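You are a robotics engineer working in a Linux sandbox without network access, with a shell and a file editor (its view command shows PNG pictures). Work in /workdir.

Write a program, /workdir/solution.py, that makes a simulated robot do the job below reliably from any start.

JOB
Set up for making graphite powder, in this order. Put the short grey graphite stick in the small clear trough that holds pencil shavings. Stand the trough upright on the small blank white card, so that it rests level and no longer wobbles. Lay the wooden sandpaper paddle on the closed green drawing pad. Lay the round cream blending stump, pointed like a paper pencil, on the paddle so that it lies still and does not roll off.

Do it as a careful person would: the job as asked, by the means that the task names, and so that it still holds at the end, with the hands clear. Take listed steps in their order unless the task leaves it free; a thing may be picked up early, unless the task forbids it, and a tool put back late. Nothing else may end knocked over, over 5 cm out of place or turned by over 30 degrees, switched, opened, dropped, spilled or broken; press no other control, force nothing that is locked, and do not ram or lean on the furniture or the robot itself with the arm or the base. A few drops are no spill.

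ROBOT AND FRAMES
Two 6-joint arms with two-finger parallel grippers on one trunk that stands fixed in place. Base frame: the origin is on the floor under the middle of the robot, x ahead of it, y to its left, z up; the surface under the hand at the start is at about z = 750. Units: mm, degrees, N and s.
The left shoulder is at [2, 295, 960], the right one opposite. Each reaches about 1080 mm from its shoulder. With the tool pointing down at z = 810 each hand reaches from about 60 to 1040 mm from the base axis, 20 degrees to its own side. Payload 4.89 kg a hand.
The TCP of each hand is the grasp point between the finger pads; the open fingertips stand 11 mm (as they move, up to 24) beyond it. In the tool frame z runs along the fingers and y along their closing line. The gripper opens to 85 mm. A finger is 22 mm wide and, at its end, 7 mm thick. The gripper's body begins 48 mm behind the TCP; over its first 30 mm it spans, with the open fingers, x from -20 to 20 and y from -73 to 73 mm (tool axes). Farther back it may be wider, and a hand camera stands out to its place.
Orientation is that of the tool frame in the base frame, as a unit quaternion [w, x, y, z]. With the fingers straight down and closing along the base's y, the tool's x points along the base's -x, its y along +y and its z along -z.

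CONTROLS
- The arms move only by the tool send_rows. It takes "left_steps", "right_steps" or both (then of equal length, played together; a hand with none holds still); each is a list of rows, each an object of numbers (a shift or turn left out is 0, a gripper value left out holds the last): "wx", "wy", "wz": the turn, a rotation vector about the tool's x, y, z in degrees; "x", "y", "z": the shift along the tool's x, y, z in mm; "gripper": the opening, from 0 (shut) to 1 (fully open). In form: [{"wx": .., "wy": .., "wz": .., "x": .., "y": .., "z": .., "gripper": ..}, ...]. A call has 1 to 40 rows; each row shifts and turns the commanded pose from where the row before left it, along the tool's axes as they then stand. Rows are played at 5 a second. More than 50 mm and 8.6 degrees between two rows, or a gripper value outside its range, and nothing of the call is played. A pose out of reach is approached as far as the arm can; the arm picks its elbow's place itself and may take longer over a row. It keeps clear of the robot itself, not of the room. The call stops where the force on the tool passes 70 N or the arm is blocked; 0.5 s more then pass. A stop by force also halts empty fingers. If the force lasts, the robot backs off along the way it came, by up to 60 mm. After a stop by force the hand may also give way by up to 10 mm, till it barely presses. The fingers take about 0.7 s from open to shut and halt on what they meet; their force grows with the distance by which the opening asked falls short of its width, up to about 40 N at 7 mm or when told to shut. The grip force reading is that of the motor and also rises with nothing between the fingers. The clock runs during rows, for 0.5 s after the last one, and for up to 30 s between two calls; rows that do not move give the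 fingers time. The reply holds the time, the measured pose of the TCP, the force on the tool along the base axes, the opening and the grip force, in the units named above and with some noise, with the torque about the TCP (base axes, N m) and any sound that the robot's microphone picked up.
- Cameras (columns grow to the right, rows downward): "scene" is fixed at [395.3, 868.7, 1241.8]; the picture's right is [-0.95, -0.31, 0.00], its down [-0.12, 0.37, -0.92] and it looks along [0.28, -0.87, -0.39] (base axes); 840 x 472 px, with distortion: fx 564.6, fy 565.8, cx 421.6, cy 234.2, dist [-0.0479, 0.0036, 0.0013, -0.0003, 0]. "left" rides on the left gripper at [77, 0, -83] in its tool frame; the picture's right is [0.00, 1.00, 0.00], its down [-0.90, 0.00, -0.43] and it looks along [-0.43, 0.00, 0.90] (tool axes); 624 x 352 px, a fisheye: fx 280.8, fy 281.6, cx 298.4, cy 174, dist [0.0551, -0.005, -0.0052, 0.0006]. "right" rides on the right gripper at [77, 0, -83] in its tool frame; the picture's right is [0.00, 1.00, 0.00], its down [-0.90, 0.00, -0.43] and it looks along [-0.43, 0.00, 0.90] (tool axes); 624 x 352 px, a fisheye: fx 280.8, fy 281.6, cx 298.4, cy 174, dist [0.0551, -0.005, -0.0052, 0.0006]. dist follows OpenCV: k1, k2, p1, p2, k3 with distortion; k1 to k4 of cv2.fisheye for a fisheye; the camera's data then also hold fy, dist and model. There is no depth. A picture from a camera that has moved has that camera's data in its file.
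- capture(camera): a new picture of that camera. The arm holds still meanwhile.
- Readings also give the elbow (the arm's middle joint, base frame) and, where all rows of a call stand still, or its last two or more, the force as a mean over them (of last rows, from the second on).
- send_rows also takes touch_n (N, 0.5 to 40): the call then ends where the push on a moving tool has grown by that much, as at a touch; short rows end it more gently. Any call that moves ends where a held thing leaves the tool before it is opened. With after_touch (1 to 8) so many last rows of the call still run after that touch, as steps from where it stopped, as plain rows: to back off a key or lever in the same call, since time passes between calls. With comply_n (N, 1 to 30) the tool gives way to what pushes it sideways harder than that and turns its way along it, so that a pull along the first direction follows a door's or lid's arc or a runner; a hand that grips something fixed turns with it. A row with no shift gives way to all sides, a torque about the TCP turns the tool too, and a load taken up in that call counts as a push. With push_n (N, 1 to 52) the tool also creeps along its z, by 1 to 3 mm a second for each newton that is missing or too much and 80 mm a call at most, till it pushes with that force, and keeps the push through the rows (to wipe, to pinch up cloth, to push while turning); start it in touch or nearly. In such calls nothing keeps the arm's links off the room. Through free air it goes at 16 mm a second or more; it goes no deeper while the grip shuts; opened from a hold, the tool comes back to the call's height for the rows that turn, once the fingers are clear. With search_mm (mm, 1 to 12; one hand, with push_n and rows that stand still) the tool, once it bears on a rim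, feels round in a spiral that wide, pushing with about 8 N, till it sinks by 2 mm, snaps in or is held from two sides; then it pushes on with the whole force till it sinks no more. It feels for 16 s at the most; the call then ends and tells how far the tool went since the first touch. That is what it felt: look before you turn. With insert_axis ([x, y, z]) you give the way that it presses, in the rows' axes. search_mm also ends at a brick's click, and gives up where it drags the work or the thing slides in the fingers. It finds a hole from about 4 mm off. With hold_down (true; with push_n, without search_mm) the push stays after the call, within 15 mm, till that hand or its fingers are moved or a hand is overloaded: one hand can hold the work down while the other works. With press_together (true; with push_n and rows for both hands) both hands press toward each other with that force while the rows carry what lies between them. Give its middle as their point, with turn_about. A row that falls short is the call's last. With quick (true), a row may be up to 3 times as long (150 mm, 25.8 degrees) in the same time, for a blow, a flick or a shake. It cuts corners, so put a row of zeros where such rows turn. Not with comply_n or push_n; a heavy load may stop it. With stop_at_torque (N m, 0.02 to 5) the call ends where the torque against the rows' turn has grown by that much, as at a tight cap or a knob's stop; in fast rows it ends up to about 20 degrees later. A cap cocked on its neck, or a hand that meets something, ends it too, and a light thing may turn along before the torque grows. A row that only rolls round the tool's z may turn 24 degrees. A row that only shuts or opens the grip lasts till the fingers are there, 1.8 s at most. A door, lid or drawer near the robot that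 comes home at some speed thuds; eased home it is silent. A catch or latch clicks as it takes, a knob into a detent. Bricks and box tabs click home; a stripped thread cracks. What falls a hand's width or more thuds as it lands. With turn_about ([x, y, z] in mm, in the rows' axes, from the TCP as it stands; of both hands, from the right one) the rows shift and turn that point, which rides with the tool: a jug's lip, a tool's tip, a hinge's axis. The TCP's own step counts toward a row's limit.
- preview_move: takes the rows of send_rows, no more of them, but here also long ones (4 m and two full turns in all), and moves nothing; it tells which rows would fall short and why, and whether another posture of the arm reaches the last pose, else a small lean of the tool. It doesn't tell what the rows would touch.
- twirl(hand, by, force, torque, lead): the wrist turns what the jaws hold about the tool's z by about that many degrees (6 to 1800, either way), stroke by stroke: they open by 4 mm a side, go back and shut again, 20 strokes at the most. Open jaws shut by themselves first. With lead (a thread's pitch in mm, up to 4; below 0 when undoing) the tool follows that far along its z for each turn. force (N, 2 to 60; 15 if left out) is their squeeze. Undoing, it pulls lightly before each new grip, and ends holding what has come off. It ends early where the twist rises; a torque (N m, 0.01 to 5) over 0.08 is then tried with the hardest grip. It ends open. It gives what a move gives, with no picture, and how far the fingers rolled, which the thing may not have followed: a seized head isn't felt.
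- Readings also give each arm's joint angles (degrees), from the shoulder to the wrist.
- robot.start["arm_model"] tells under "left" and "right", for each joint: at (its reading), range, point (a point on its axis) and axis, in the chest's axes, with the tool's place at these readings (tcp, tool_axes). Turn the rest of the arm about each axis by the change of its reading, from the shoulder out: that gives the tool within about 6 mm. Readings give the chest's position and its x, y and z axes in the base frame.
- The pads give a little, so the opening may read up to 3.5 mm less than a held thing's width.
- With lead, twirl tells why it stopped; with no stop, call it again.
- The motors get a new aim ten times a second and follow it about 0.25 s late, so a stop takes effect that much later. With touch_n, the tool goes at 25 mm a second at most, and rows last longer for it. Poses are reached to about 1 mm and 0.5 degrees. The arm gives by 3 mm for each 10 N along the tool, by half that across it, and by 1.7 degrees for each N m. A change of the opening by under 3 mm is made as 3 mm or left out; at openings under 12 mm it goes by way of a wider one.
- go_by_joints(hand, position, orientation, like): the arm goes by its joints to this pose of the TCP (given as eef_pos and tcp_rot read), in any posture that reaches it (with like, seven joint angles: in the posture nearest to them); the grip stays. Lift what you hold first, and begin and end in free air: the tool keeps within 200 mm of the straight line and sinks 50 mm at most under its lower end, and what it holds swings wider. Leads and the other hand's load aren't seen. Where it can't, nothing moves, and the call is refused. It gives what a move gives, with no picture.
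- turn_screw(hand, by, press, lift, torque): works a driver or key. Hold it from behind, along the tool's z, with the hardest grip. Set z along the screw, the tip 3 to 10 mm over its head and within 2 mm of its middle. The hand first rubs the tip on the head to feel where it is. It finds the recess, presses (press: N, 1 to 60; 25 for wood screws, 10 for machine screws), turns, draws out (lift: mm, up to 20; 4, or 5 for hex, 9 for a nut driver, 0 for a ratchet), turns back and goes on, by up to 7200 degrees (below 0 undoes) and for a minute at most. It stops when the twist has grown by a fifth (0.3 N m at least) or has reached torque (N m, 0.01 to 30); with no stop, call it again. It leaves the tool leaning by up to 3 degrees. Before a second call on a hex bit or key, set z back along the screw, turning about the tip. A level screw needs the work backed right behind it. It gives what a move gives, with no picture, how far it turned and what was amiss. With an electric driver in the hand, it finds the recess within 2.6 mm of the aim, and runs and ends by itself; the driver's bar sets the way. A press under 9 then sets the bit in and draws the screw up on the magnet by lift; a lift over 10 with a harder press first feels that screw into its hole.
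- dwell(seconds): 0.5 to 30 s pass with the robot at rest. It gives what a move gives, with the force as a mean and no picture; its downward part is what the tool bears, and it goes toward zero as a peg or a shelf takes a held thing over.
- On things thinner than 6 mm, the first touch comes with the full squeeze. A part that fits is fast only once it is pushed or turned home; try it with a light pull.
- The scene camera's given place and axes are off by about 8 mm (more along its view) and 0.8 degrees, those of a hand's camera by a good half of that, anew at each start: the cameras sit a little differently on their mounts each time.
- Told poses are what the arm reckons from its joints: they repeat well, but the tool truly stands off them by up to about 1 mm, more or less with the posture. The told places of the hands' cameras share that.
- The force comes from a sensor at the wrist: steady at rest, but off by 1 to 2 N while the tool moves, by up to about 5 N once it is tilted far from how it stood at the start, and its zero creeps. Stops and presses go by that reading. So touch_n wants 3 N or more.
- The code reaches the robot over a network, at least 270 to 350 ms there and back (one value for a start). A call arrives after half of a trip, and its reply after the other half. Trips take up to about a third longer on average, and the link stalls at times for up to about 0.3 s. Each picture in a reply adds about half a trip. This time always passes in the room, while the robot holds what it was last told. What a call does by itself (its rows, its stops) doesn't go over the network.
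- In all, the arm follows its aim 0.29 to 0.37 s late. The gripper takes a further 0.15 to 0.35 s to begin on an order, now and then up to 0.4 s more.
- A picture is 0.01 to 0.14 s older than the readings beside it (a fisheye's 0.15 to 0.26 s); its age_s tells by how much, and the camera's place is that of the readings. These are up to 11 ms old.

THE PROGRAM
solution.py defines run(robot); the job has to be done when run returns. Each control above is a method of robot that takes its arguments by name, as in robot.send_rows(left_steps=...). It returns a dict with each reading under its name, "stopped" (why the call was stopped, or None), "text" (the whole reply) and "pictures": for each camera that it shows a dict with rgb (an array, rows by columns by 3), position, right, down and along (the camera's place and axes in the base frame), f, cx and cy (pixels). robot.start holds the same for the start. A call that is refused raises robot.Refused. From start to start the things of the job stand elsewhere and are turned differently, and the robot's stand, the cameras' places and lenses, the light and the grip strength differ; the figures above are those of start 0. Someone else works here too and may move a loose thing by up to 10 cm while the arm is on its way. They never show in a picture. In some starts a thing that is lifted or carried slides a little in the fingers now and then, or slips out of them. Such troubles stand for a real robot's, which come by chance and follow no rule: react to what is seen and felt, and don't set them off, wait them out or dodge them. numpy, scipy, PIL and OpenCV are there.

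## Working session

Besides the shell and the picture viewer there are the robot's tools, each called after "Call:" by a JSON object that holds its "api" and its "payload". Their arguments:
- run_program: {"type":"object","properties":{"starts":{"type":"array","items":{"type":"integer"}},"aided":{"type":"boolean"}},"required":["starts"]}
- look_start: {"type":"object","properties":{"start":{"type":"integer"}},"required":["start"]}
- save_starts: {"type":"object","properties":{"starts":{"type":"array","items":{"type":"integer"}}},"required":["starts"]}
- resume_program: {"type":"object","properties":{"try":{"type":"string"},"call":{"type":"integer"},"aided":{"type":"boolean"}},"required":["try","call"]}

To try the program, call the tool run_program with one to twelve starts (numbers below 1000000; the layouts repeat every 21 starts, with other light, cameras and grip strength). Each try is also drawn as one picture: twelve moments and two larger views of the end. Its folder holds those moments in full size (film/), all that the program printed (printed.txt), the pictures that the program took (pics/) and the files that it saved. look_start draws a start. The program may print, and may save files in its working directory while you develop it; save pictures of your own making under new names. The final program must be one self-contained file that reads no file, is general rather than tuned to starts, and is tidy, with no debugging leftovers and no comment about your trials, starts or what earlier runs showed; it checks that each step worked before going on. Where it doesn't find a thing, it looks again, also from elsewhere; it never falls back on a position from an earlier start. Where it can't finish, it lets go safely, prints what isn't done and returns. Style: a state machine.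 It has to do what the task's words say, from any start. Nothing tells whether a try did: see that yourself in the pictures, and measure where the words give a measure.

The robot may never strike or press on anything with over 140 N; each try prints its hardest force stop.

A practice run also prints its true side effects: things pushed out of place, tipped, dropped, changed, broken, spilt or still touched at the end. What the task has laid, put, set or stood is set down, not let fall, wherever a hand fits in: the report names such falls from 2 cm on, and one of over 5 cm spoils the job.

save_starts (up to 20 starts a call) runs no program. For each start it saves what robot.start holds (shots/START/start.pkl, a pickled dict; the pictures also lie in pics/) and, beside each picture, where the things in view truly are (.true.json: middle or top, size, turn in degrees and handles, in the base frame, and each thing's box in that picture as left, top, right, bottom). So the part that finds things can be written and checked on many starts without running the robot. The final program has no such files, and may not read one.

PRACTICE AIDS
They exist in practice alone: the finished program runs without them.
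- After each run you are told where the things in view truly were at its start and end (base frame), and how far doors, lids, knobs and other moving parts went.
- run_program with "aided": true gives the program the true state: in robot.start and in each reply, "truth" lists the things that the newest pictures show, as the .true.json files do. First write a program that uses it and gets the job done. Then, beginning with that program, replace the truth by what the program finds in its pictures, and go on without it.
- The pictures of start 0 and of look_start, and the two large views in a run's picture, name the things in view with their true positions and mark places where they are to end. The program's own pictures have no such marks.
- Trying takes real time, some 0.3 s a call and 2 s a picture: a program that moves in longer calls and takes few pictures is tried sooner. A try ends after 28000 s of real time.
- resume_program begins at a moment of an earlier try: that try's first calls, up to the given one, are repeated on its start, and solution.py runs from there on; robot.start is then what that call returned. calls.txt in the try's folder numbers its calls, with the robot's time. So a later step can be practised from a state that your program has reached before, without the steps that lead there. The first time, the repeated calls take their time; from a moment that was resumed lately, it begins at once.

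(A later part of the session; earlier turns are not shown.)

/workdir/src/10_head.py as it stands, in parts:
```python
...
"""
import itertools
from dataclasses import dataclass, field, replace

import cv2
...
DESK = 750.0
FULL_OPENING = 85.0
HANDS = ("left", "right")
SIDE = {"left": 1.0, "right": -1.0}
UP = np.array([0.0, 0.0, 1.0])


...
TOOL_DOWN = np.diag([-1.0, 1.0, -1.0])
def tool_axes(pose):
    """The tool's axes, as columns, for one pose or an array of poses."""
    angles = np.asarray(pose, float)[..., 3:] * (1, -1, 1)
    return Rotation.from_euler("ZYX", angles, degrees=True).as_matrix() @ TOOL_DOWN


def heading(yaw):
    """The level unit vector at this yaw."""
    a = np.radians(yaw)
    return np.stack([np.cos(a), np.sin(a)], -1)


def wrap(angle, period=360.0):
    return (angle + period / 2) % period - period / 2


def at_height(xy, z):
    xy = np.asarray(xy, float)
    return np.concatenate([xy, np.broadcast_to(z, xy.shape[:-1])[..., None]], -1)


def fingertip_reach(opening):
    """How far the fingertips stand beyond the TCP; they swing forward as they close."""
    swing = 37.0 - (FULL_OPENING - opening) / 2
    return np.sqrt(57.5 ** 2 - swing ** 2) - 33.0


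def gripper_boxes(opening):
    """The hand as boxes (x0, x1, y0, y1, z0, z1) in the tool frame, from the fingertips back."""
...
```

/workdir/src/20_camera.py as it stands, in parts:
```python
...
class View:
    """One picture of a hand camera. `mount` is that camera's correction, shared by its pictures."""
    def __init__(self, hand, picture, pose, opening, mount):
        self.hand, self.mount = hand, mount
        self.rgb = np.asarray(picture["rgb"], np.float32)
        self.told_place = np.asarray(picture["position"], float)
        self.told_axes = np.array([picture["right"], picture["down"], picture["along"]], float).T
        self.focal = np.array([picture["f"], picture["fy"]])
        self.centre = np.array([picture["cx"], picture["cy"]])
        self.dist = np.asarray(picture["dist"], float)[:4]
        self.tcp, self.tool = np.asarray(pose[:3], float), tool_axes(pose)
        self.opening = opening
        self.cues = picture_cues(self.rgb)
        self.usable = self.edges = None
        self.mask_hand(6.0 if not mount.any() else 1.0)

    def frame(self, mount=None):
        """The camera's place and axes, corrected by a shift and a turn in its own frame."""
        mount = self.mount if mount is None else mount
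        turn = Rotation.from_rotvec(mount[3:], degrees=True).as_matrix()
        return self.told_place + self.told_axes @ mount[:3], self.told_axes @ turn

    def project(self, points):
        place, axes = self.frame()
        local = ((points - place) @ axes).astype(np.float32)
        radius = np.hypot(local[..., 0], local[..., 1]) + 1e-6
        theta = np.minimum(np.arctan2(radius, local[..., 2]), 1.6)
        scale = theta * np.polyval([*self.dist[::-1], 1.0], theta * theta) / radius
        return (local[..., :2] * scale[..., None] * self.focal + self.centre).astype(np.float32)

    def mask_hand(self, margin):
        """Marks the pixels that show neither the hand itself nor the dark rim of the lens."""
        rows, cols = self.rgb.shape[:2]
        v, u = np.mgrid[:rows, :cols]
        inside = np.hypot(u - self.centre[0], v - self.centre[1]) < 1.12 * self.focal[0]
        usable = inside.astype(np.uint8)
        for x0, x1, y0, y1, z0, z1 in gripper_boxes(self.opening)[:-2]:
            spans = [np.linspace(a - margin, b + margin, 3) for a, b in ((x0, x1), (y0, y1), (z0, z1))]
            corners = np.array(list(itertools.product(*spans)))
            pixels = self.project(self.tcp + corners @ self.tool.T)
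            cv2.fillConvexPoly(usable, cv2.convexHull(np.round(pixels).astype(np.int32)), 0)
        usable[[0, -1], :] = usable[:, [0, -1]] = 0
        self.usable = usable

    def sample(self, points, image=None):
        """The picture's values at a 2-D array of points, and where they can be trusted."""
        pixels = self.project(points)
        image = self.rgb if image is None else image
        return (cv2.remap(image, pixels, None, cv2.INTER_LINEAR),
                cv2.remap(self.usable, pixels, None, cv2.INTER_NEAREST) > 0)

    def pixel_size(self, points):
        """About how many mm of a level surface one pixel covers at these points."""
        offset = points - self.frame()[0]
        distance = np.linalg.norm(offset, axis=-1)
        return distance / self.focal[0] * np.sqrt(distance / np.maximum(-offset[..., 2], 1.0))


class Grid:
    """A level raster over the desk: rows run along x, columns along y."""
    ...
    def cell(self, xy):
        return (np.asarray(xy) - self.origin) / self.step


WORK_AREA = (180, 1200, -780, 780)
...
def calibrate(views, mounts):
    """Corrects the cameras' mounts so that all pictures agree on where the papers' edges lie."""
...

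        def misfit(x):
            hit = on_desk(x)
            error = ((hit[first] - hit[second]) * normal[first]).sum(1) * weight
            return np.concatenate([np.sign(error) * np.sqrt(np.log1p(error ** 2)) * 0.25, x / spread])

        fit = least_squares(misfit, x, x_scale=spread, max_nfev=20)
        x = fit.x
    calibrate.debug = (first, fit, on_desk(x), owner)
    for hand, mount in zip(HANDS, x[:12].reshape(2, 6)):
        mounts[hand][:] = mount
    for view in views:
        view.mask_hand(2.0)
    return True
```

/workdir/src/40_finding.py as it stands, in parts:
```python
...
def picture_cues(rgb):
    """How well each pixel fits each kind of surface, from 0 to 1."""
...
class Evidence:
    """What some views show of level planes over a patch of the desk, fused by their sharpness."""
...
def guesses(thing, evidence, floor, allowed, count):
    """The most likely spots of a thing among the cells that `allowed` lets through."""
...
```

```bash
cd /workdir; cat > src/50_clutter.py <<'E'


# ---------------------------------------------------------------- what stands on the desk

def disc(radius):
    return cv2.getStructuringElement(cv2.MORPH_ELLIPSE, (2 * int(round(radius)) + 1,) * 2)


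def bare_ground(view):
    """The pixels that show the bare desk, and those that show the desk or a sheet of paper."""
    shade = cv2.GaussianBlur(np.sqrt(view.rgb + 10), (0, 0), 1.2)
    slope = np.sqrt(sum(cv2.Sobel(shade, cv2.CV_32F, *order, scale=1 / 8) ** 2
                        for order in ((1, 0), (0, 1))).sum(-1))
    r, g, b = cv2.split(shade ** 2 - 10)
    smooth = (slope < 0.14) & (b < 1.15 * r + 6) & (g < 175) & (view.usable > 0)
    labels, count = ndimage.label(cv2.morphologyEx(smooth.astype(np.uint8), cv2.MORPH_OPEN, disc(2)))
    index, size = np.arange(count + 1), np.bincount(labels.ravel())
    dark = ndimage.sum_labels(r < 105, labels, index) > 0.4 * size
    sure = ((index > 0) & (size > 1500) & dark)[labels].astype(np.float32)

    near_sure = cv2.GaussianBlur(sure, (0, 0), 12) + 1e-6
    desk_shade = cv2.GaussianBlur(shade * sure[..., None], (0, 0), 12) / near_sure[..., None]
    alike = (np.linalg.norm(shade - desk_shade, axis=-1) < 1.5) & (slope < 0.3) & (near_sure > 0.01)
    alike = cv2.morphologyEx(alike.astype(np.uint8), cv2.MORPH_OPEN, disc(1))
    desk = cv2.dilate(alike | sure.astype(np.uint8), disc(1)) & view.usable

    white = ((view.cues["pale"] > 0.5) & (b < 1.25 * r)).astype(np.uint8)
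    paper = cv2.dilate(cv2.morphologyEx(white & view.usable, cv2.MORPH_OPEN, disc(15)), disc(9)) & white
    seam = cv2.dilate(desk, disc(5)) & cv2.dilate(paper, disc(4))
    return desk, (desk | paper | seam) & view.usable


class Clutter:
    """The heights of what stands on the desk: space is free where a picture sees the ground through it."""

    LEVELS = (2, 7, 13, 20, 28, 38, 50, 65, 85, 110, 140, 190)

    def __init__(self, views):
        self.grid = Grid(*WORK_AREA, 2.0)
        self.desk = self.desk_top(views)
        self.heights = self.LEVELS[-1] * cv2.erode(self.desk, disc(4)).astype(np.float32)
        self.carve(views)

    def desk_top(self, views):
        """The cells behind the desk's front edge and between its sides."""
        points = at_height(self.grid.xy, DESK)
        votes = sum(view.sample(points, view.ground[0])[0] * (view.pixel_size(points) < 2.5) for view in views)
        labels, _ = ndimage.label(ndimage.binary_opening(votes >= 2, iterations=5))
        cells = np.argwhere(labels == np.bincount(labels.ravel(), minlength=2)[1:].argmax() + 1)
        if len(cells) == 0:
            raise Stuck("the desk is not to be seen")
        corners = cv2.boxPoints(cv2.minAreaRect(cells[:, ::-1].astype(np.float32)))
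        desk = cv2.fillConvexPoly(np.zeros(self.grid.shape, np.uint8), np.round(corners).astype(np.int32), 1)
        return np.maximum.accumulate(desk, axis=0)

    def carve(self, views):
        """Lowers each column to the first level at which one of the views sees through it."""
        cells = np.argwhere(self.heights > 0)
        for below, level in zip((0,) + self.LEVELS[1:], self.LEVELS):
            for view in views:
                points = at_height(self.grid.place(cells), DESK + level)
                limit = np.array(view.usable.shape[::-1]) - 1
                column, row = np.round(view.project(points)).astype(int).clip(0, limit).T
                free = (view.ground[1][row, column] > 0) & (view.pixel_size(points) < 3.0)
                at = tuple(cells[free].T)
                self.heights[at] = np.minimum(self.heights[at], below)
                cells = cells[~free]

    def draw(self, heights, spot, box, height, margin=0.0):
        """Sets the cells under one box of a thing to a height."""
        u0, u1, v = box[0] - margin, box[1] + margin, box[2] + margin
        corners = self.grid.cell(to_desk(spot, [(u0, -v), (u1, -v), (u1, v), (u0, v)]))
        cv2.fillConvexPoly(heights, np.round(corners[:, ::-1] * 16).astype(np.int32), float(height), shift=4)

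    def erase(self, thing, spot):
        """Takes a thing of the job out of the clutter, as its place is followed apart."""
        for box in thing.solids:
            self.draw(self.heights, spot, box, 0, margin=7 + 0.1 * box[3])


class Relief:
    """The heights over the desk, widened by safety margins."""

    MARGINS = (3, 8, 16)

    def __init__(self, grid, heights):
        self.grid = grid
        tall = cv2.dilate(np.where(heights >= 50, heights + 10, 0).astype(np.float32), disc(2))
        self.widened = {margin: cv2.dilate(np.maximum(heights, tall), disc((margin - 1) / grid.step))
                        for margin in self.MARGINS}

    def at(self, xy, margin):
        cells = np.round(self.grid.cell(xy)).astype(int).clip(0, np.array(self.grid.shape) - 1)
        return self.widened[margin][cells[..., 0], cells[..., 1]]

    def gap(self, poses, points, margin):
        """The least height of points of the tool frame over the relief, for each pose."""
        placed = poses[:, None, :3] + points @ tool_axes(poses).transpose(0, 2, 1)
        return (placed[..., 2] - DESK - self.at(placed[..., :2], margin)).min(1)
E
cat > src/55_scene.py <<'E'


# ---------------------------------------------------------------- where everything is

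class Scene:
    """The places of the job's things as last seen, and the clutter round them."""

    FOUND = 0.6

    def __init__(self, views):
        self.clutter = Clutter(views)
        self.spots, self.floors = {}, {}
        self.refuted = {thing: [] for thing in THINGS}

    def on_desk(self, xy):
        grid = self.clutter.grid
        cells = np.round(grid.cell(xy)).astype(int).clip(0, np.array(grid.shape) - 1)
        return self.clutter.desk[cells[..., 0], cells[..., 1]] > 0

    def note(self, thing, spot):
        self.spots[thing] = np.array(spot, float)
        self.floors[thing] = self.floor_under(thing, spot)

    def floor_under(self, thing, spot):
        """The height of what a thing at this spot lies on."""
        floor = DESK
        for other in STACKING[:STACKING.index(thing)]:
            if other in self.spots and inside(other.bed, to_thing(self.spots[other], spot[:2])) > 0:
                floor = max(floor, self.floors[other] + other.bed[3])
        return floor

    def unhidden(self, thing, views):
        """The views with what lies on a thing blanked out."""
        for other in STACKING[STACKING.index(thing) + 1:]:
            if (thing in self.spots and other in self.spots and self.floors[other] > self.floors[thing]
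                    and inside(thing.bed, to_thing(self.spots[thing], self.spots[other][:2])) > 0):
                views = [view.without(other.corners(self.spots[other], self.floors[other])) for view in views]
        return views

    def best_sighting(self, thing, views, candidates):
        """Fits each candidate spot; the first wins a near tie."""
        sightings = [fit(thing, views, spot, self.floor_under(thing, spot)) for spot in candidates]
        sightings = [s for s in sightings if s.score > self.FOUND and s.seen > 0.45]
        return max(sightings, key=lambda s: s.score + 0.02 * (s is sightings[0]), default=None)

    def find_anywhere(self, things, views, reachable):
        """Looks for things all over the desk. Returns those that are not found."""
        evidence = Evidence(views, Grid(*WORK_AREA, 1.5))
        missing = []
        for thing in sorted(things, key=STACKING.index):
            def allowed(xy):
                good = self.on_desk(xy) & reachable(xy)
                for place in self.refuted[thing]:
                    good &= np.linalg.norm(xy - place, axis=-1) > 20
                return good

            sighting = self.best_sighting(thing, self.unhidden(thing, views),
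                                          guesses(thing, evidence, DESK, allowed, 6))
            if sighting is None:
                missing.append(thing)
            else:
                self.note(thing, sighting.spot)
                self.clutter.erase(thing, sighting.spot)
        return missing

    def find_near(self, thing, views, radius=130.0):
        """Looks for a thing round its last place. Returns whether it is found."""
        known, views = self.spots[thing], self.unhidden(thing, views)
        half = radius + thing.length / 2 + 20
        evidence = Evidence(views, Grid(known[0] - half, known[0] + half, known[1] - half, known[1] + half, 1.5))
        candidates = [known]
        for floor in {self.floors[thing], DESK}:
            candidates += guesses(thing, evidence, floor, lambda xy: self.on_desk(xy)
                                  & (np.linalg.norm(xy - known[:2], axis=-1) < radius), 3)
        sighting = self.best_sighting(thing, views, candidates)
        if sighting is not None:
            sighting.spot[2] = known[2] + wrap(sighting.spot[2] - known[2], thing.period)
            self.note(thing, sighting.spot)
        return sighting is not None

    def lies_on(self, thing, target):
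        """Whether a thing lies on its target as the job asks."""
        if thing not in self.spots or target not in self.spots:
            return False
        points = to_desk(self.spots[thing], thing.bearing)
        return bool(inside(target.bed, to_thing(self.spots[target], points)).min() > 0)

    def relief(self, without):
        """The heights of everything but one thing."""
        heights = self.clutter.heights.copy()
        for thing in STACKING:
            if thing is not without and thing in self.spots:
                own, base = np.zeros_like(heights), self.floors[thing] - DESK
                for box in sorted(thing.solids, key=lambda box: box[3]):
                    self.clutter.draw(own, self.spots[thing], box, base + box[3], margin=-1)
                if thing.bed and thing.bed[3] < thing.height:
                    self.clutter.draw(own, self.spots[thing], thing.bed, base + thing.bed[3])
                heights = np.maximum(heights, own)
        return Relief(self.clutter.grid, heights)
E
cat > src/60_arms.py <<'E'


# ---------------------------------------------------------------- the arms

class Reach:
    """One arm's workspace, from the lengths in the robot's model of it."""

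    MAX_TWIST = 165.0

    def __init__(self, model, chest):
        point, axis, tcp = np.array(model["point"]), np.array(model["axis"]), np.array(model["tcp"])
        self.base = point[0] + chest
        self.length = sum(np.linalg.norm(np.cross(point[b] - point[a], axis[1])) for a, b in ((1, 3), (3, 4)))
        self.offset = (point[6] - point[0]) @ axis[1]
        self.wrist = abs((point[6] - point[4]) @ axis[5])
        self.tool = abs((tcp - point[5]) @ axis[6])

    def posture(self, poses):
        """The arm's bearing, and by how much it could stretch further."""
        along = tool_axes(poses)[..., 2]
        wrist = poses[..., :3] - self.tool * along - self.base
        radius = np.maximum(np.hypot(wrist[..., 0], wrist[..., 1]), 200)
        bearing = np.degrees(np.arctan2(wrist[..., 1], wrist[..., 0]) - np.arcsin(self.offset / radius))
        outward = np.cross(along, at_height(heading(bearing + 90), 0))
        inner = wrist - self.wrist * outward / np.linalg.norm(outward, axis=-1, keepdims=True)
        return bearing, self.length - np.sqrt(np.abs((inner ** 2).sum(-1) - self.offset ** 2))

    def unwound(self, poses):
        """The same poses, with yaws that tell how far the wrist is twisted."""
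        poses = np.array(poses, float)
        bearing, _ = self.posture(poses)
        poses[..., 3] = bearing + wrap(poses[..., 3] - bearing)
        return poses

    def spare(self, poses):
        """The mm of reach that are left; below 0 the arm can't take the pose."""
        bearing, spare = self.posture(poses)
        return np.where(np.abs(poses[..., 3] - bearing) < self.MAX_TWIST, spare - 5, -100)


class Arms:
    """Moves the hands through poses of the base frame and takes their pictures."""

    def __init__(self, robot):
        self.robot, self.reading = robot, robot.start
        chest = np.array(robot.start["chest position"])
        self.reach = {hand: Reach(robot.start["arm_model"][hand], chest) for hand in HANDS}
        self.pose = {hand: self.measured(hand) for hand in HANDS}
        self.mounts = {hand: np.zeros(6) for hand in HANDS}

    def measured(self, hand):
        turn = Rotation.from_quat(np.roll(self.reading[hand + "_tcp_rot"], -1)).as_matrix()
        angles = Rotation.from_matrix(turn @ TOOL_DOWN).as_euler("ZYX", degrees=True) * (1, -1, 1)
        return self.reach[hand].unwound(np.r_[self.reading[hand + "_eef_pos"], angles])

    def opening(self, hand):
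        return self.reading[hand + "_opening"]

    def holds(self, hand, width):
        """Whether the fingers press on something of about this width."""
        return self.reading[hand + "_grasp_force"] > 5 and abs(self.opening(hand) - width) < 2.8

    def can_reach(self, xy):
        return np.min([np.linalg.norm(xy - reach.base[:2], axis=-1) for reach in self.reach.values()], 0) < 1080

    def rows(self, hand, path, step):
        poses = [self.pose[hand]]
        for goal in np.reshape(path, (-1, 6)):
            change = goal - poses[-1]
            count = int(np.ceil(max(np.linalg.norm(change[:3]) / step, np.linalg.norm(change[3:]) / 6.5)))
            poses.extend(np.linspace(poses[-1], goal, count + 1)[1:])
        axes = tool_axes(poses)
        return [dict(zip(("x", "y", "z", "wx", "wy", "wz"), map(float, np.r_[
            axes[i].T @ (poses[i + 1] - poses[i])[:3],
            Rotation.from_matrix(axes[i].T @ axes[i + 1]).as_rotvec(degrees=True)])))
            for i in range(len(poses) - 1)]

    def move(self, paths, step=35.0, **options):
        """Leads each hand through its poses. Returns whether all of them got there."""
        rows = {hand: self.rows(hand, path, step) for hand, path in paths.items()}
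        count = max(map(len, rows.values())) + 1
        for first in range(0, count, 40):
            self.reading = self.robot.send_rows(**options, **{
                hand + "_steps": (own + [{}] * count)[first:min(first + 40, count)] for hand, own in rows.items()})
            if self.reading["stopped"]:
                break
        arrived = not self.reading["stopped"]
        for hand, path in paths.items():
            goal, measured = np.reshape(path, (-1, 6))[-1], self.measured(hand)
            there = np.abs(goal - measured).max() < 3
            self.pose[hand] = goal.copy() if there and not self.reading["stopped"] else measured
            arrived &= there
        return arrived

    def shift_to(self, hand, z, step=20.0, **options):
        """Moves a hand straight up or down."""
        goal = self.pose[hand].copy()
        goal[2] = z
        return self.move({hand: goal}, step, **options)

    def grip(self, hand, opening):
        self.reading = self.robot.send_rows(**{hand + "_steps": [{"gripper": min(opening / FULL_OPENING, 1.0)}]})

    def wait(self, seconds):
        self.reading = self.robot.dwell(seconds=seconds)

    def view_of(self, hand, picture):
        return View(hand, picture, self.measured(hand), self.opening(hand), self.mounts[hand])

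    def look(self, hand):
        return self.view_of(hand, self.robot.capture(camera=hand)["pictures"][hand])
E
cat > src/70_planning.py <<'E'


# ---------------------------------------------------------------- planning

HOVER = 70.0        # the empty hand looks from this far over its grasp
CARRY = 18.0        # a load travels this far over what is under it
SQUEEZE = 4.0


def hand_points(opening):
    """Points on the hand's surface, in the tool frame; closer together on the fingers."""
    points = []
    for x0, x1, y0, y1, z0, z1 in gripper_boxes(opening):
        spacing = 6 if z1 > -15 else 14
        points += [at_height(lattice(x0, x1, y0, y1, spacing), z) for z in (z1, max(z0, z1 - 45))]
    return np.concatenate(points)


@dataclass
class Grip:
    """How a hand holds a thing: at `u` along it, turned against it, with the TCP at a height over its underside."""
    hand: str
    u: float
    width: float
    opening: float
    flip: float
    pitch: float
    roll: float
    height: float
    cost: float = 0.0

    def poses(self, reach, spots, floor, roll=0.0):
        """The hand's poses for the thing at these spots."""
        spots = np.reshape(spots, (-1, 3))
        poses = np.c_[to_desk(spots, [(self.u, 0)])[:, 0], np.full(len(spots), floor + self.height),
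                      spots[:, 2] + self.flip, np.tile((self.pitch, roll), (len(spots), 1))]
        poses[:, :2] -= (fingertip_reach(self.width) - 3) * tool_axes(poses)[:, :2, 2]
        return reach.unwound(poses)

    def spot(self, pose):
        """Where the held thing is, and the height of its underside."""
        xy = pose[:2] + (fingertip_reach(self.width) - 3) * tool_axes(pose)[:2, 2]
        yaw = pose[3] - self.flip
        return np.r_[xy - self.u * heading(yaw), yaw], pose[2] - self.height

    def load_points(self, thing, pose):
        """The held thing's underside in the tool frame."""
        spot, floor = self.spot(pose)
        return (at_height(to_desk(spot, thing.footprint(7)), floor) - pose[:3]) @ tool_axes(pose)


def reach_cost(reach, poses, rise):
    """Infinite where the arm can't take a pose or rise over it; dear near full stretch."""
    spare = np.minimum(reach.spare(poses), reach.spare(poses + (0, 0, rise, 0, 0, 0)))
    return np.where(spare > 0, 0.25 * np.maximum(25 - spare, 0), np.inf)


def crowding(relief, pose, points):
    """The fingers' gap over what is under them, and a cost for things close beside the hand."""
    gaps = [relief.gap(pose[None], points, margin)[0] for margin in Relief.MARGINS]
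    return gaps[0], 7.0 * (gaps[1] < -1) + 2.0 * (gaps[2] < -1)


def possible_grips(thing, scene, arms, relief):
    """All ways to take a thing where it lies, the best first."""
    spot, floor = scene.spots[thing], scene.floors[thing]
    pitches = [p for p in range(-32, 33, 8) if abs(p) <= thing.max_pitch]
    rolls = sorted({share * thing.max_roll for share in (-1, -0.5, 0, 0.5, 1)})
    found = []
    for (u, width, tips, cost), room in itertools.product(thing.grips, (20, 11)):
        opening = width + room
        points = np.concatenate([hand_points(opening), hand_points(width)])
        for hand, flip, pitch, roll in itertools.product(HANDS, (0, 180), pitches, rolls):
            height = tips - (points @ tool_axes((0, 0, 0, 0, pitch, roll))[2]).min()
            grip = Grip(hand, u, width, opening, flip, pitch, roll, height,
                        cost + 3 * (room < 20) + 0.3 * abs(pitch) + 0.9 * abs(roll))
            pose = grip.poses(arms.reach[hand], spot, floor, roll)[0]
            grip.cost += reach_cost(arms.reach[hand], pose, HOVER - 20)
            if np.isfinite(grip.cost):
                gap, crowded = crowding(relief, pose, points)
                if gap > -1.2:
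                    grip.height += max(0.8 - gap, 0)
                    grip.cost += crowded + 3 * (gap < 0.8)
                    found.append(grip)
    return sorted(found, key=lambda grip: grip.cost)


@dataclass
class Places:
    """Spots where a thing may be set down, all at one height."""
    spots: np.ndarray
    costs: np.ndarray
    floor: float


def places_on(thing, target, scene):
    """The places for a thing on its target; those in the middle and wholly on it are the cheapest."""
    local = thing.rests
    room = inside(target.bed, to_desk(local, thing.footprint(200))).min(1)
    costs = 0.04 * np.linalg.norm(local[:, :2] - local[0, :2], axis=1) + 0.6 * (min(room.max(), 12) - room).clip(0)
    spot = scene.spots[target]
    spots = np.c_[to_desk(spot, local[:, :2]), spot[2] + local[:, 2]]
    good = (inside(target.bed, to_desk(local, thing.bearing)).min(1) > 4) & scene.on_desk(spots[:, :2])
    return Places(spots[good], costs[good], scene.floors[target] + target.bed[3])


def free_places(thing, scene, relief):
    """Bare places near the middle of the desk, where either hand can take a thing up again."""
    spots = np.array([(x, y, yaw) for x, y in lattice(400, 760, -300, 300, 40) for yaw in range(0, 360, 30)])
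    under = to_desk(spots, thing.footprint(10))
    good = (relief.at(under, 16).max(1) == 0) & scene.on_desk(under - (20, 0)).all(1)
    return Places(spots[good], 0.05 * np.abs(spots[good, 1]) + 0.02 * np.abs(spots[good, 0] - 580), DESK)


def route(reach, scene, relief, start, goal, points, gap, loaded):
    """The lowest way for a hand from one pose to another, and its cost; None if there is none."""
    chord = goal[:2] - start[:2]
    distance = np.linalg.norm(chord)
    across = np.array([-chord[1], chord[0]]) / max(distance, 1)
    best = None
    for swerve in (0, 80, -80, 160, -160, 240, -240) if distance > 60 else (0,):
        count = int(max((distance + abs(swerve)) / 22, np.linalg.norm(goal[3:] - start[3:]) / 6)) + 2
        share = np.linspace(0, 1, count)
        path = start + np.outer(share, goal - start)
        path[:, :2] += np.outer(np.sin(np.pi * share), across * swerve)
        path[:, 0] = np.maximum(path[:, 0], min(start[0], goal[0], 340))
        path[:, 2] = min(start[2], goal[2])
        from_ends = np.min([np.abs(path - pose)[:, [0, 1, 3]].sum(1) for pose in (start, goal)], 0)
        gaps = [relief.gap(path, points, margin) for margin in Relief.MARGINS]
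        lift = np.maximum(gap - np.choose(np.digitize(from_ends, (25, 60)), gaps), 0)
        steps = np.abs(np.subtract.outer(np.arange(count), np.arange(count)))
        path[:, 2] += (lift - 15 * np.maximum(steps - 1, 0)).max(1)
        if reach.spare(path).min() > -2:
            length = np.linalg.norm(np.diff(path[:, :3], axis=0), axis=1).sum()
            cost = 0.005 * length + 0.03 * lift.max()
            if loaded:
                cost += 0.1 * lift.mean() + 0.05 * lift.max() + 20 * np.mean(~scene.on_desk(path[:, :2] - (25, 0)))
            if best is None or cost < best[1]:
                best = np.vstack([path, goal]), cost
    return best


@dataclass
class Transfer:
    grip: Grip
    pick: np.ndarray
    put: np.ndarray
    cost: float


def plan_transfer(thing, grips, places, scene, arms, relief, held_at=None):
    """The cheapest grip and place between which the hand can carry a thing; None if there is none."""
    options = []
    for grip in grips if len(places.spots) else ():
        reach = arms.reach[grip.hand]
        pick = held_at if held_at is not None else grip.poses(
            reach, scene.spots[thing], scene.floors[thing], grip.roll)[0]
        puts = grip.poses(reach, places.spots, places.floor)
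        costs = grip.cost + places.costs + reach_cost(reach, puts, HOVER - 20) + 0.02 * np.abs(puts[:, 3] - pick[3])
        options += [Transfer(grip, pick, puts[i], costs[i]) for i in np.argsort(costs)[:6] if np.isfinite(costs[i])]
    best = None
    for rank, option in enumerate(sorted(options, key=lambda option: option.cost)[:150]):
        if best is not None and (option.cost > best.cost or rank > 12):
            break
        grip = option.grip
        gap, crowded = crowding(relief, option.put, hand_points(grip.width + RELEASE))
        load = grip.load_points(thing, option.put)
        if gap < -1.2 or relief.gap(option.put[None], load, 3)[0] < -1.2:
            continue
        way = route(arms.reach[grip.hand], scene, relief, option.pick, option.put,
                    np.concatenate([hand_points(grip.width), load]), CARRY, True)
        if way is not None:
            option.cost += crowded + way[1]
            best = option if best is None or option.cost < best.cost else best
    return best
E
python - <<'E'
s=open('/workdir/src/30_things.py').read()
a=s.index('@dataclass(frozen=True, eq=False)'); b=s.index('def to_desk')
new='''def turned(places, turns):
    return np.array([(u, v, turn) for u, v in places for turn in turns], float)


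def inside(box, points):
    """How far points of a thing's frame lie inside a box (u0, u1, half width, ...)."""
    u, v = points[..., 0], points[..., 1]
    return np.minimum(np.minimum(u - box[0], box[1] - u), box[2] - np.abs(v))


@dataclass(frozen=True, eq=False)
class Thing:
    name: str
    solids: tuple               # boxes (u0, u1, half width, height)
    period: float               # the turn after which it looks the same
    key_cue: str                # the cue that its middle shows
    marks: list
    bed: tuple = ()             # the box on whose top other things can lie
    grips: tuple = ()           # places to take it: (u, width, height of the fingertips, cost)
    max_pitch: float = 0.0
    max_roll: float = 0.0
    rests: np.ndarray = None    # spots for it in its target's frame, the best first
    bearing: np.ndarray = None  # its points that have to lie over the target's bed

    @property
    def length(self):
        return max(box[1] for box in self.solids) - min(box[0] for box in self.solids)

    @property
    def height(self):
        return max(box[3] for box in self.solids)

    def footprint(self, spacing):
        return np.concatenate([lattice(u0, u1, -v, v, spacing) for u0, u1, v, _ in self.solids])

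    def corners(self, spot, floor):
        """For each of its boxes, slightly enlarged, the corners in the base frame."""
        return [np.concatenate([at_height(to_desk(spot, lattice(u0 - 2, u1 + 2, -v - 2, v + 2, 30)), floor + z)
                                for z in (0, height)]) for u0, u1, v, height in self.solids]


STICK = Thing(
    "graphite stick", ((-23.5, 23.5, 3.5, 7.0),), 180.0, "grey",
    area("grey", -20, 20, -1, 1, 7, 1.5) + sides(-20, 20, 3.6, 6.5, 1.0)
    + end(-23.5, 1.5, 7, 0.5) + end(23.5, 1.5, 7, 0.5) + flanks("grey", -20, 20, 11, 3, 0.3)
    + sides(-38, -29, 3.6, 6.5, 0.25, True) + sides(29, 38, 3.6, 6.5, 0.25, True),
    grips=((0, 7, 1.3, 0), (-8, 7, 1.3, 4), (8, 7, 1.3, 4)), max_pitch=16, max_roll=8,
    rests=turned([(0, 0)], (0, 180)), bearing=lattice(-18, 18, 0, 0, 36))
TROUGH = Thing(
    "shavings trough", ((-34.0, 34.0, 29.0, 38.0), (-54.0, -34.0, 11.0, 19.0)), 360.0, "speckle",
    area("speckle", -25, 0, -22, 22, 4, 1.0) + area("speckle", 0, 26, -22, 22, 4, 1.0)
    + area("tan", -25, 26, -22, 22, 4, 1.0) + flanks("speckle", -20, 20, 41, 4, 0.4)
    + area("speckle", 42, 48, -20, 20, 4, 0.4, True)
    + sides(-28, 28, 28.3, 38, 0.5) + end(33.3, 24, 38, 0.3) + end(-33.3, 24, 38, 0.3)
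    + area("grey", -50, -37, -7, 7, 19, 0.8) + sides(-51, -37, 11, 19, 0.4) + end(-54, 8, 19, 0.4),
    bed=(-32.0, 32.0, 27.0, 4.0), grips=((0, 58, 15, 0), (-10, 58, 15, 3), (10, 58, 15, 4), (0, 58, 22, 4)),
    max_pitch=16, rests=np.array([(*5 * heading(turn), turn) for turn in range(0, 360, 15)]),
    bearing=lattice(-34, 34, -29, 29, 70))
CARD = Thing(
    "white card", ((-74.0, 74.0, 52.5, 2.0),), 180.0, "pale",
    area("pale", -66, 66, -45, 45, 2, 2.0) + area("speckle", -60, 60, -40, 40, 2, 1.0, True)
    + sides(-68, 68, 52.7, 2, 1.0) + end(-74.2, 47, 2, 1.0) + end(74.2, 47, 2, 1.0)
    + flanks("pale", -68, 68, 60, 2, 0.4)
    + area("pale", -84, -80, -47, 47, 2, 0.4, True) + area("pale", 80, 84, -47, 47, 2, 0.4, True),
    bed=(-74.0, 74.0, 52.5, 2.0))
PAD = Thing(
    "drawing pad", ((-105.0, 105.0, 74.0, 10.0),), 360.0, "pale",
    area("pale", -95, 35, -65, 65, 10, 2.0) + area("speckle", 49, 58, -48, 48, 10, 1.5)
    + area("pale", 96, 100, -60, 60, 10, 0.5, True) + flanks("pale", -98, 85, 84, 10, 0.4)
    + sides(-98, 85, 74.2, 10, 1.0) + end(-105.2, 68, 10, 1.0) + end(91, 68, 10, 1.0),
    bed=(-105.0, 105.0, 74.0, 10.0))
PADDLE = Thing(
    "sandpaper paddle", ((-6.0, 90.0, 16.0, 9.0), (-20.0, -6.0, 15.0, 5.0), (-90.0, -20.0, 11.0, 5.0)),
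    360.0, "bright",
    area("sand", 0, 84, -11, 11, 9, 2.0) + area("bright", -84, -12, -7, 7, 5, 1.0)
    + sides(-2, 86, 16.1, 8, 1.0) + sides(-84, -24, 11.1, 5, 0.7) + end(90, 12, 8, 0.5) + end(-90, 6, 5, 0.5)
    + area("sand", 97, 107, -10, 10, 8, 0.5, True) + flanks("sand", -84, -26, 17, 5, 0.4),
    bed=(-5.0, 90.0, 14.0, 9.0), max_pitch=32, max_roll=6,
    grips=((15, 32, 1.3, 0), (32, 32, 1.3, 3), (50, 32, 1.3, 8), (-36, 22, 1.3, 14)),
    rests=turned(itertools.product((-6, -21, 9, -36, 24), (0, -15, 15, -30, 30)), range(0, 360, 10)),
    bearing=lattice(-70, 70, -10, 10, 140))
STUMP = Thing(
    "blending stump", ((-67.5, 67.5, 5.5, 11.0),), 180.0, "pale",
    area("pale", -54, 54, -2, 2, 9, 2.0) + sides(-54, 0, 5.8, 5.5, 0.6) + sides(0, 54, 5.8, 5.5, 0.6)
    + flanks("pale", -50, 50, 13, 4, 0.35) + end(-67, 1.5, 5.5, 0.15) + end(67, 1.5, 5.5, 0.15)
    + sides(-80, -62, 5.8, 5.5, 0.25, True) + sides(62, 80, 5.8, 5.5, 0.25, True)
    + area("pale", -78, -70, -1, 1, 5.5, 0.2, True) + area("pale", 70, 78, -1, 1, 5.5, 0.2, True),
    grips=((0, 11, 1.3, 0), (-20, 11, 1.3, 3), (20, 11, 1.3, 3), (-38, 11, 1.3, 9), (38, 11, 1.3, 9)),
    max_pitch=32, max_roll=8, rests=turned([(32, 0)], (0, 180)), bearing=lattice(-6, 6, 0, 0, 12))

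STACKING = THINGS = (CARD, PAD, TROUGH, PADDLE, STUMP, STICK)   # a thing can lie on those before it
STEPS = ((STICK, TROUGH), (TROUGH, CARD), (PADDLE, PAD), (STUMP, PADDLE))


'''
s=s[:a]+new+s[b:]
s=s.replace('''def end(u,''','''def flanks(cue, u0, u1, v, height, weight):
    """Two strips beside the thing that don't show its own cue."""
    return area(cue, u0, u1, -v - 2, -v + 2, height, weight, True) + area(cue, u0, u1, v - 2, v + 2, height, weight, True)


def end(u,''')
open('/workdir/src/30_things.py','w').write(s)
s=open('/workdir/src/20_camera.py').read()
s=s.replace('''        self.cues = picture_cues(self.rgb)
        self.usable = self.edges = None
        self.mask_hand(6.0 if not mount.any() else 1.0)
''','''        self.usable = self.edges = None
        self.mask_hand(1.5 if mount.any() else 6.0)

    @cached_property
    def cues(self):
        return picture_cues(self.rgb)

    @cached_property
    def ground(self):
        return bare_ground(self)
''')
s=s.replace('''            corners = np.array(list(itertools.product(*spans)))
            pixels = self.project(self.tcp + corners @ self.tool.T)
            cv2.fillConvexPoly(usable, cv2.convexHull(np.round(pixels).astype(np.int32)), 0)
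        usable[[0, -1], :] = usable[:, [0, -1]] = 0
        self.usable = usable
''','''            self.blank(usable, self.tcp + np.array(list(itertools.product(*spans))) @ self.tool.T)
        usable[[0, -1], :] = usable[:, [0, -1]] = 0
        self.usable = usable

    def blank(self, mask, corners):
        cv2.fillConvexPoly(mask, cv2.convexHull(np.round(self.project(corners)).astype(np.int32)), 0)

    def without(self, solids):
        """The same picture, with what these convex solids hide marked as unusable."""
        other = copy.copy(self)
        other.usable = self.usable.copy()
        for corners in solids:
            self.blank(other.usable, corners)
        return other
''')
s=s.replace("    calibrate.debug = (first, fit, on_desk(x), owner)\n","")
open('/workdir/src/20_camera.py','w').write(s)
s=open('/workdir/src/10_head.py').read()
s=s.replace("import itertools\nfrom dataclasses import dataclass, field, replace\n","import copy\nimport itertools\nfrom dataclasses import dataclass, replace\nfrom functools import cached_property\n")
s=s.replace('''UP = np.array([0.0, 0.0, 1.0])
''','''

class Stuck(Exception):
    """The job can't be taken further."""
''')
open('/workdir/src/10_head.py','w').write(s)
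s=open('/workdir/src/70_planning.py').read()
s=s.replace("SQUEEZE = 4.0\n","SQUEEZE = 4.0       # the fingers are told to close this much beyond a thing's width\nRELEASE = 8.0       # and to open this much wider than it\n")
open('/workdir/src/70_planning.py','w').write(s)
E
```

```text
(no output)
```

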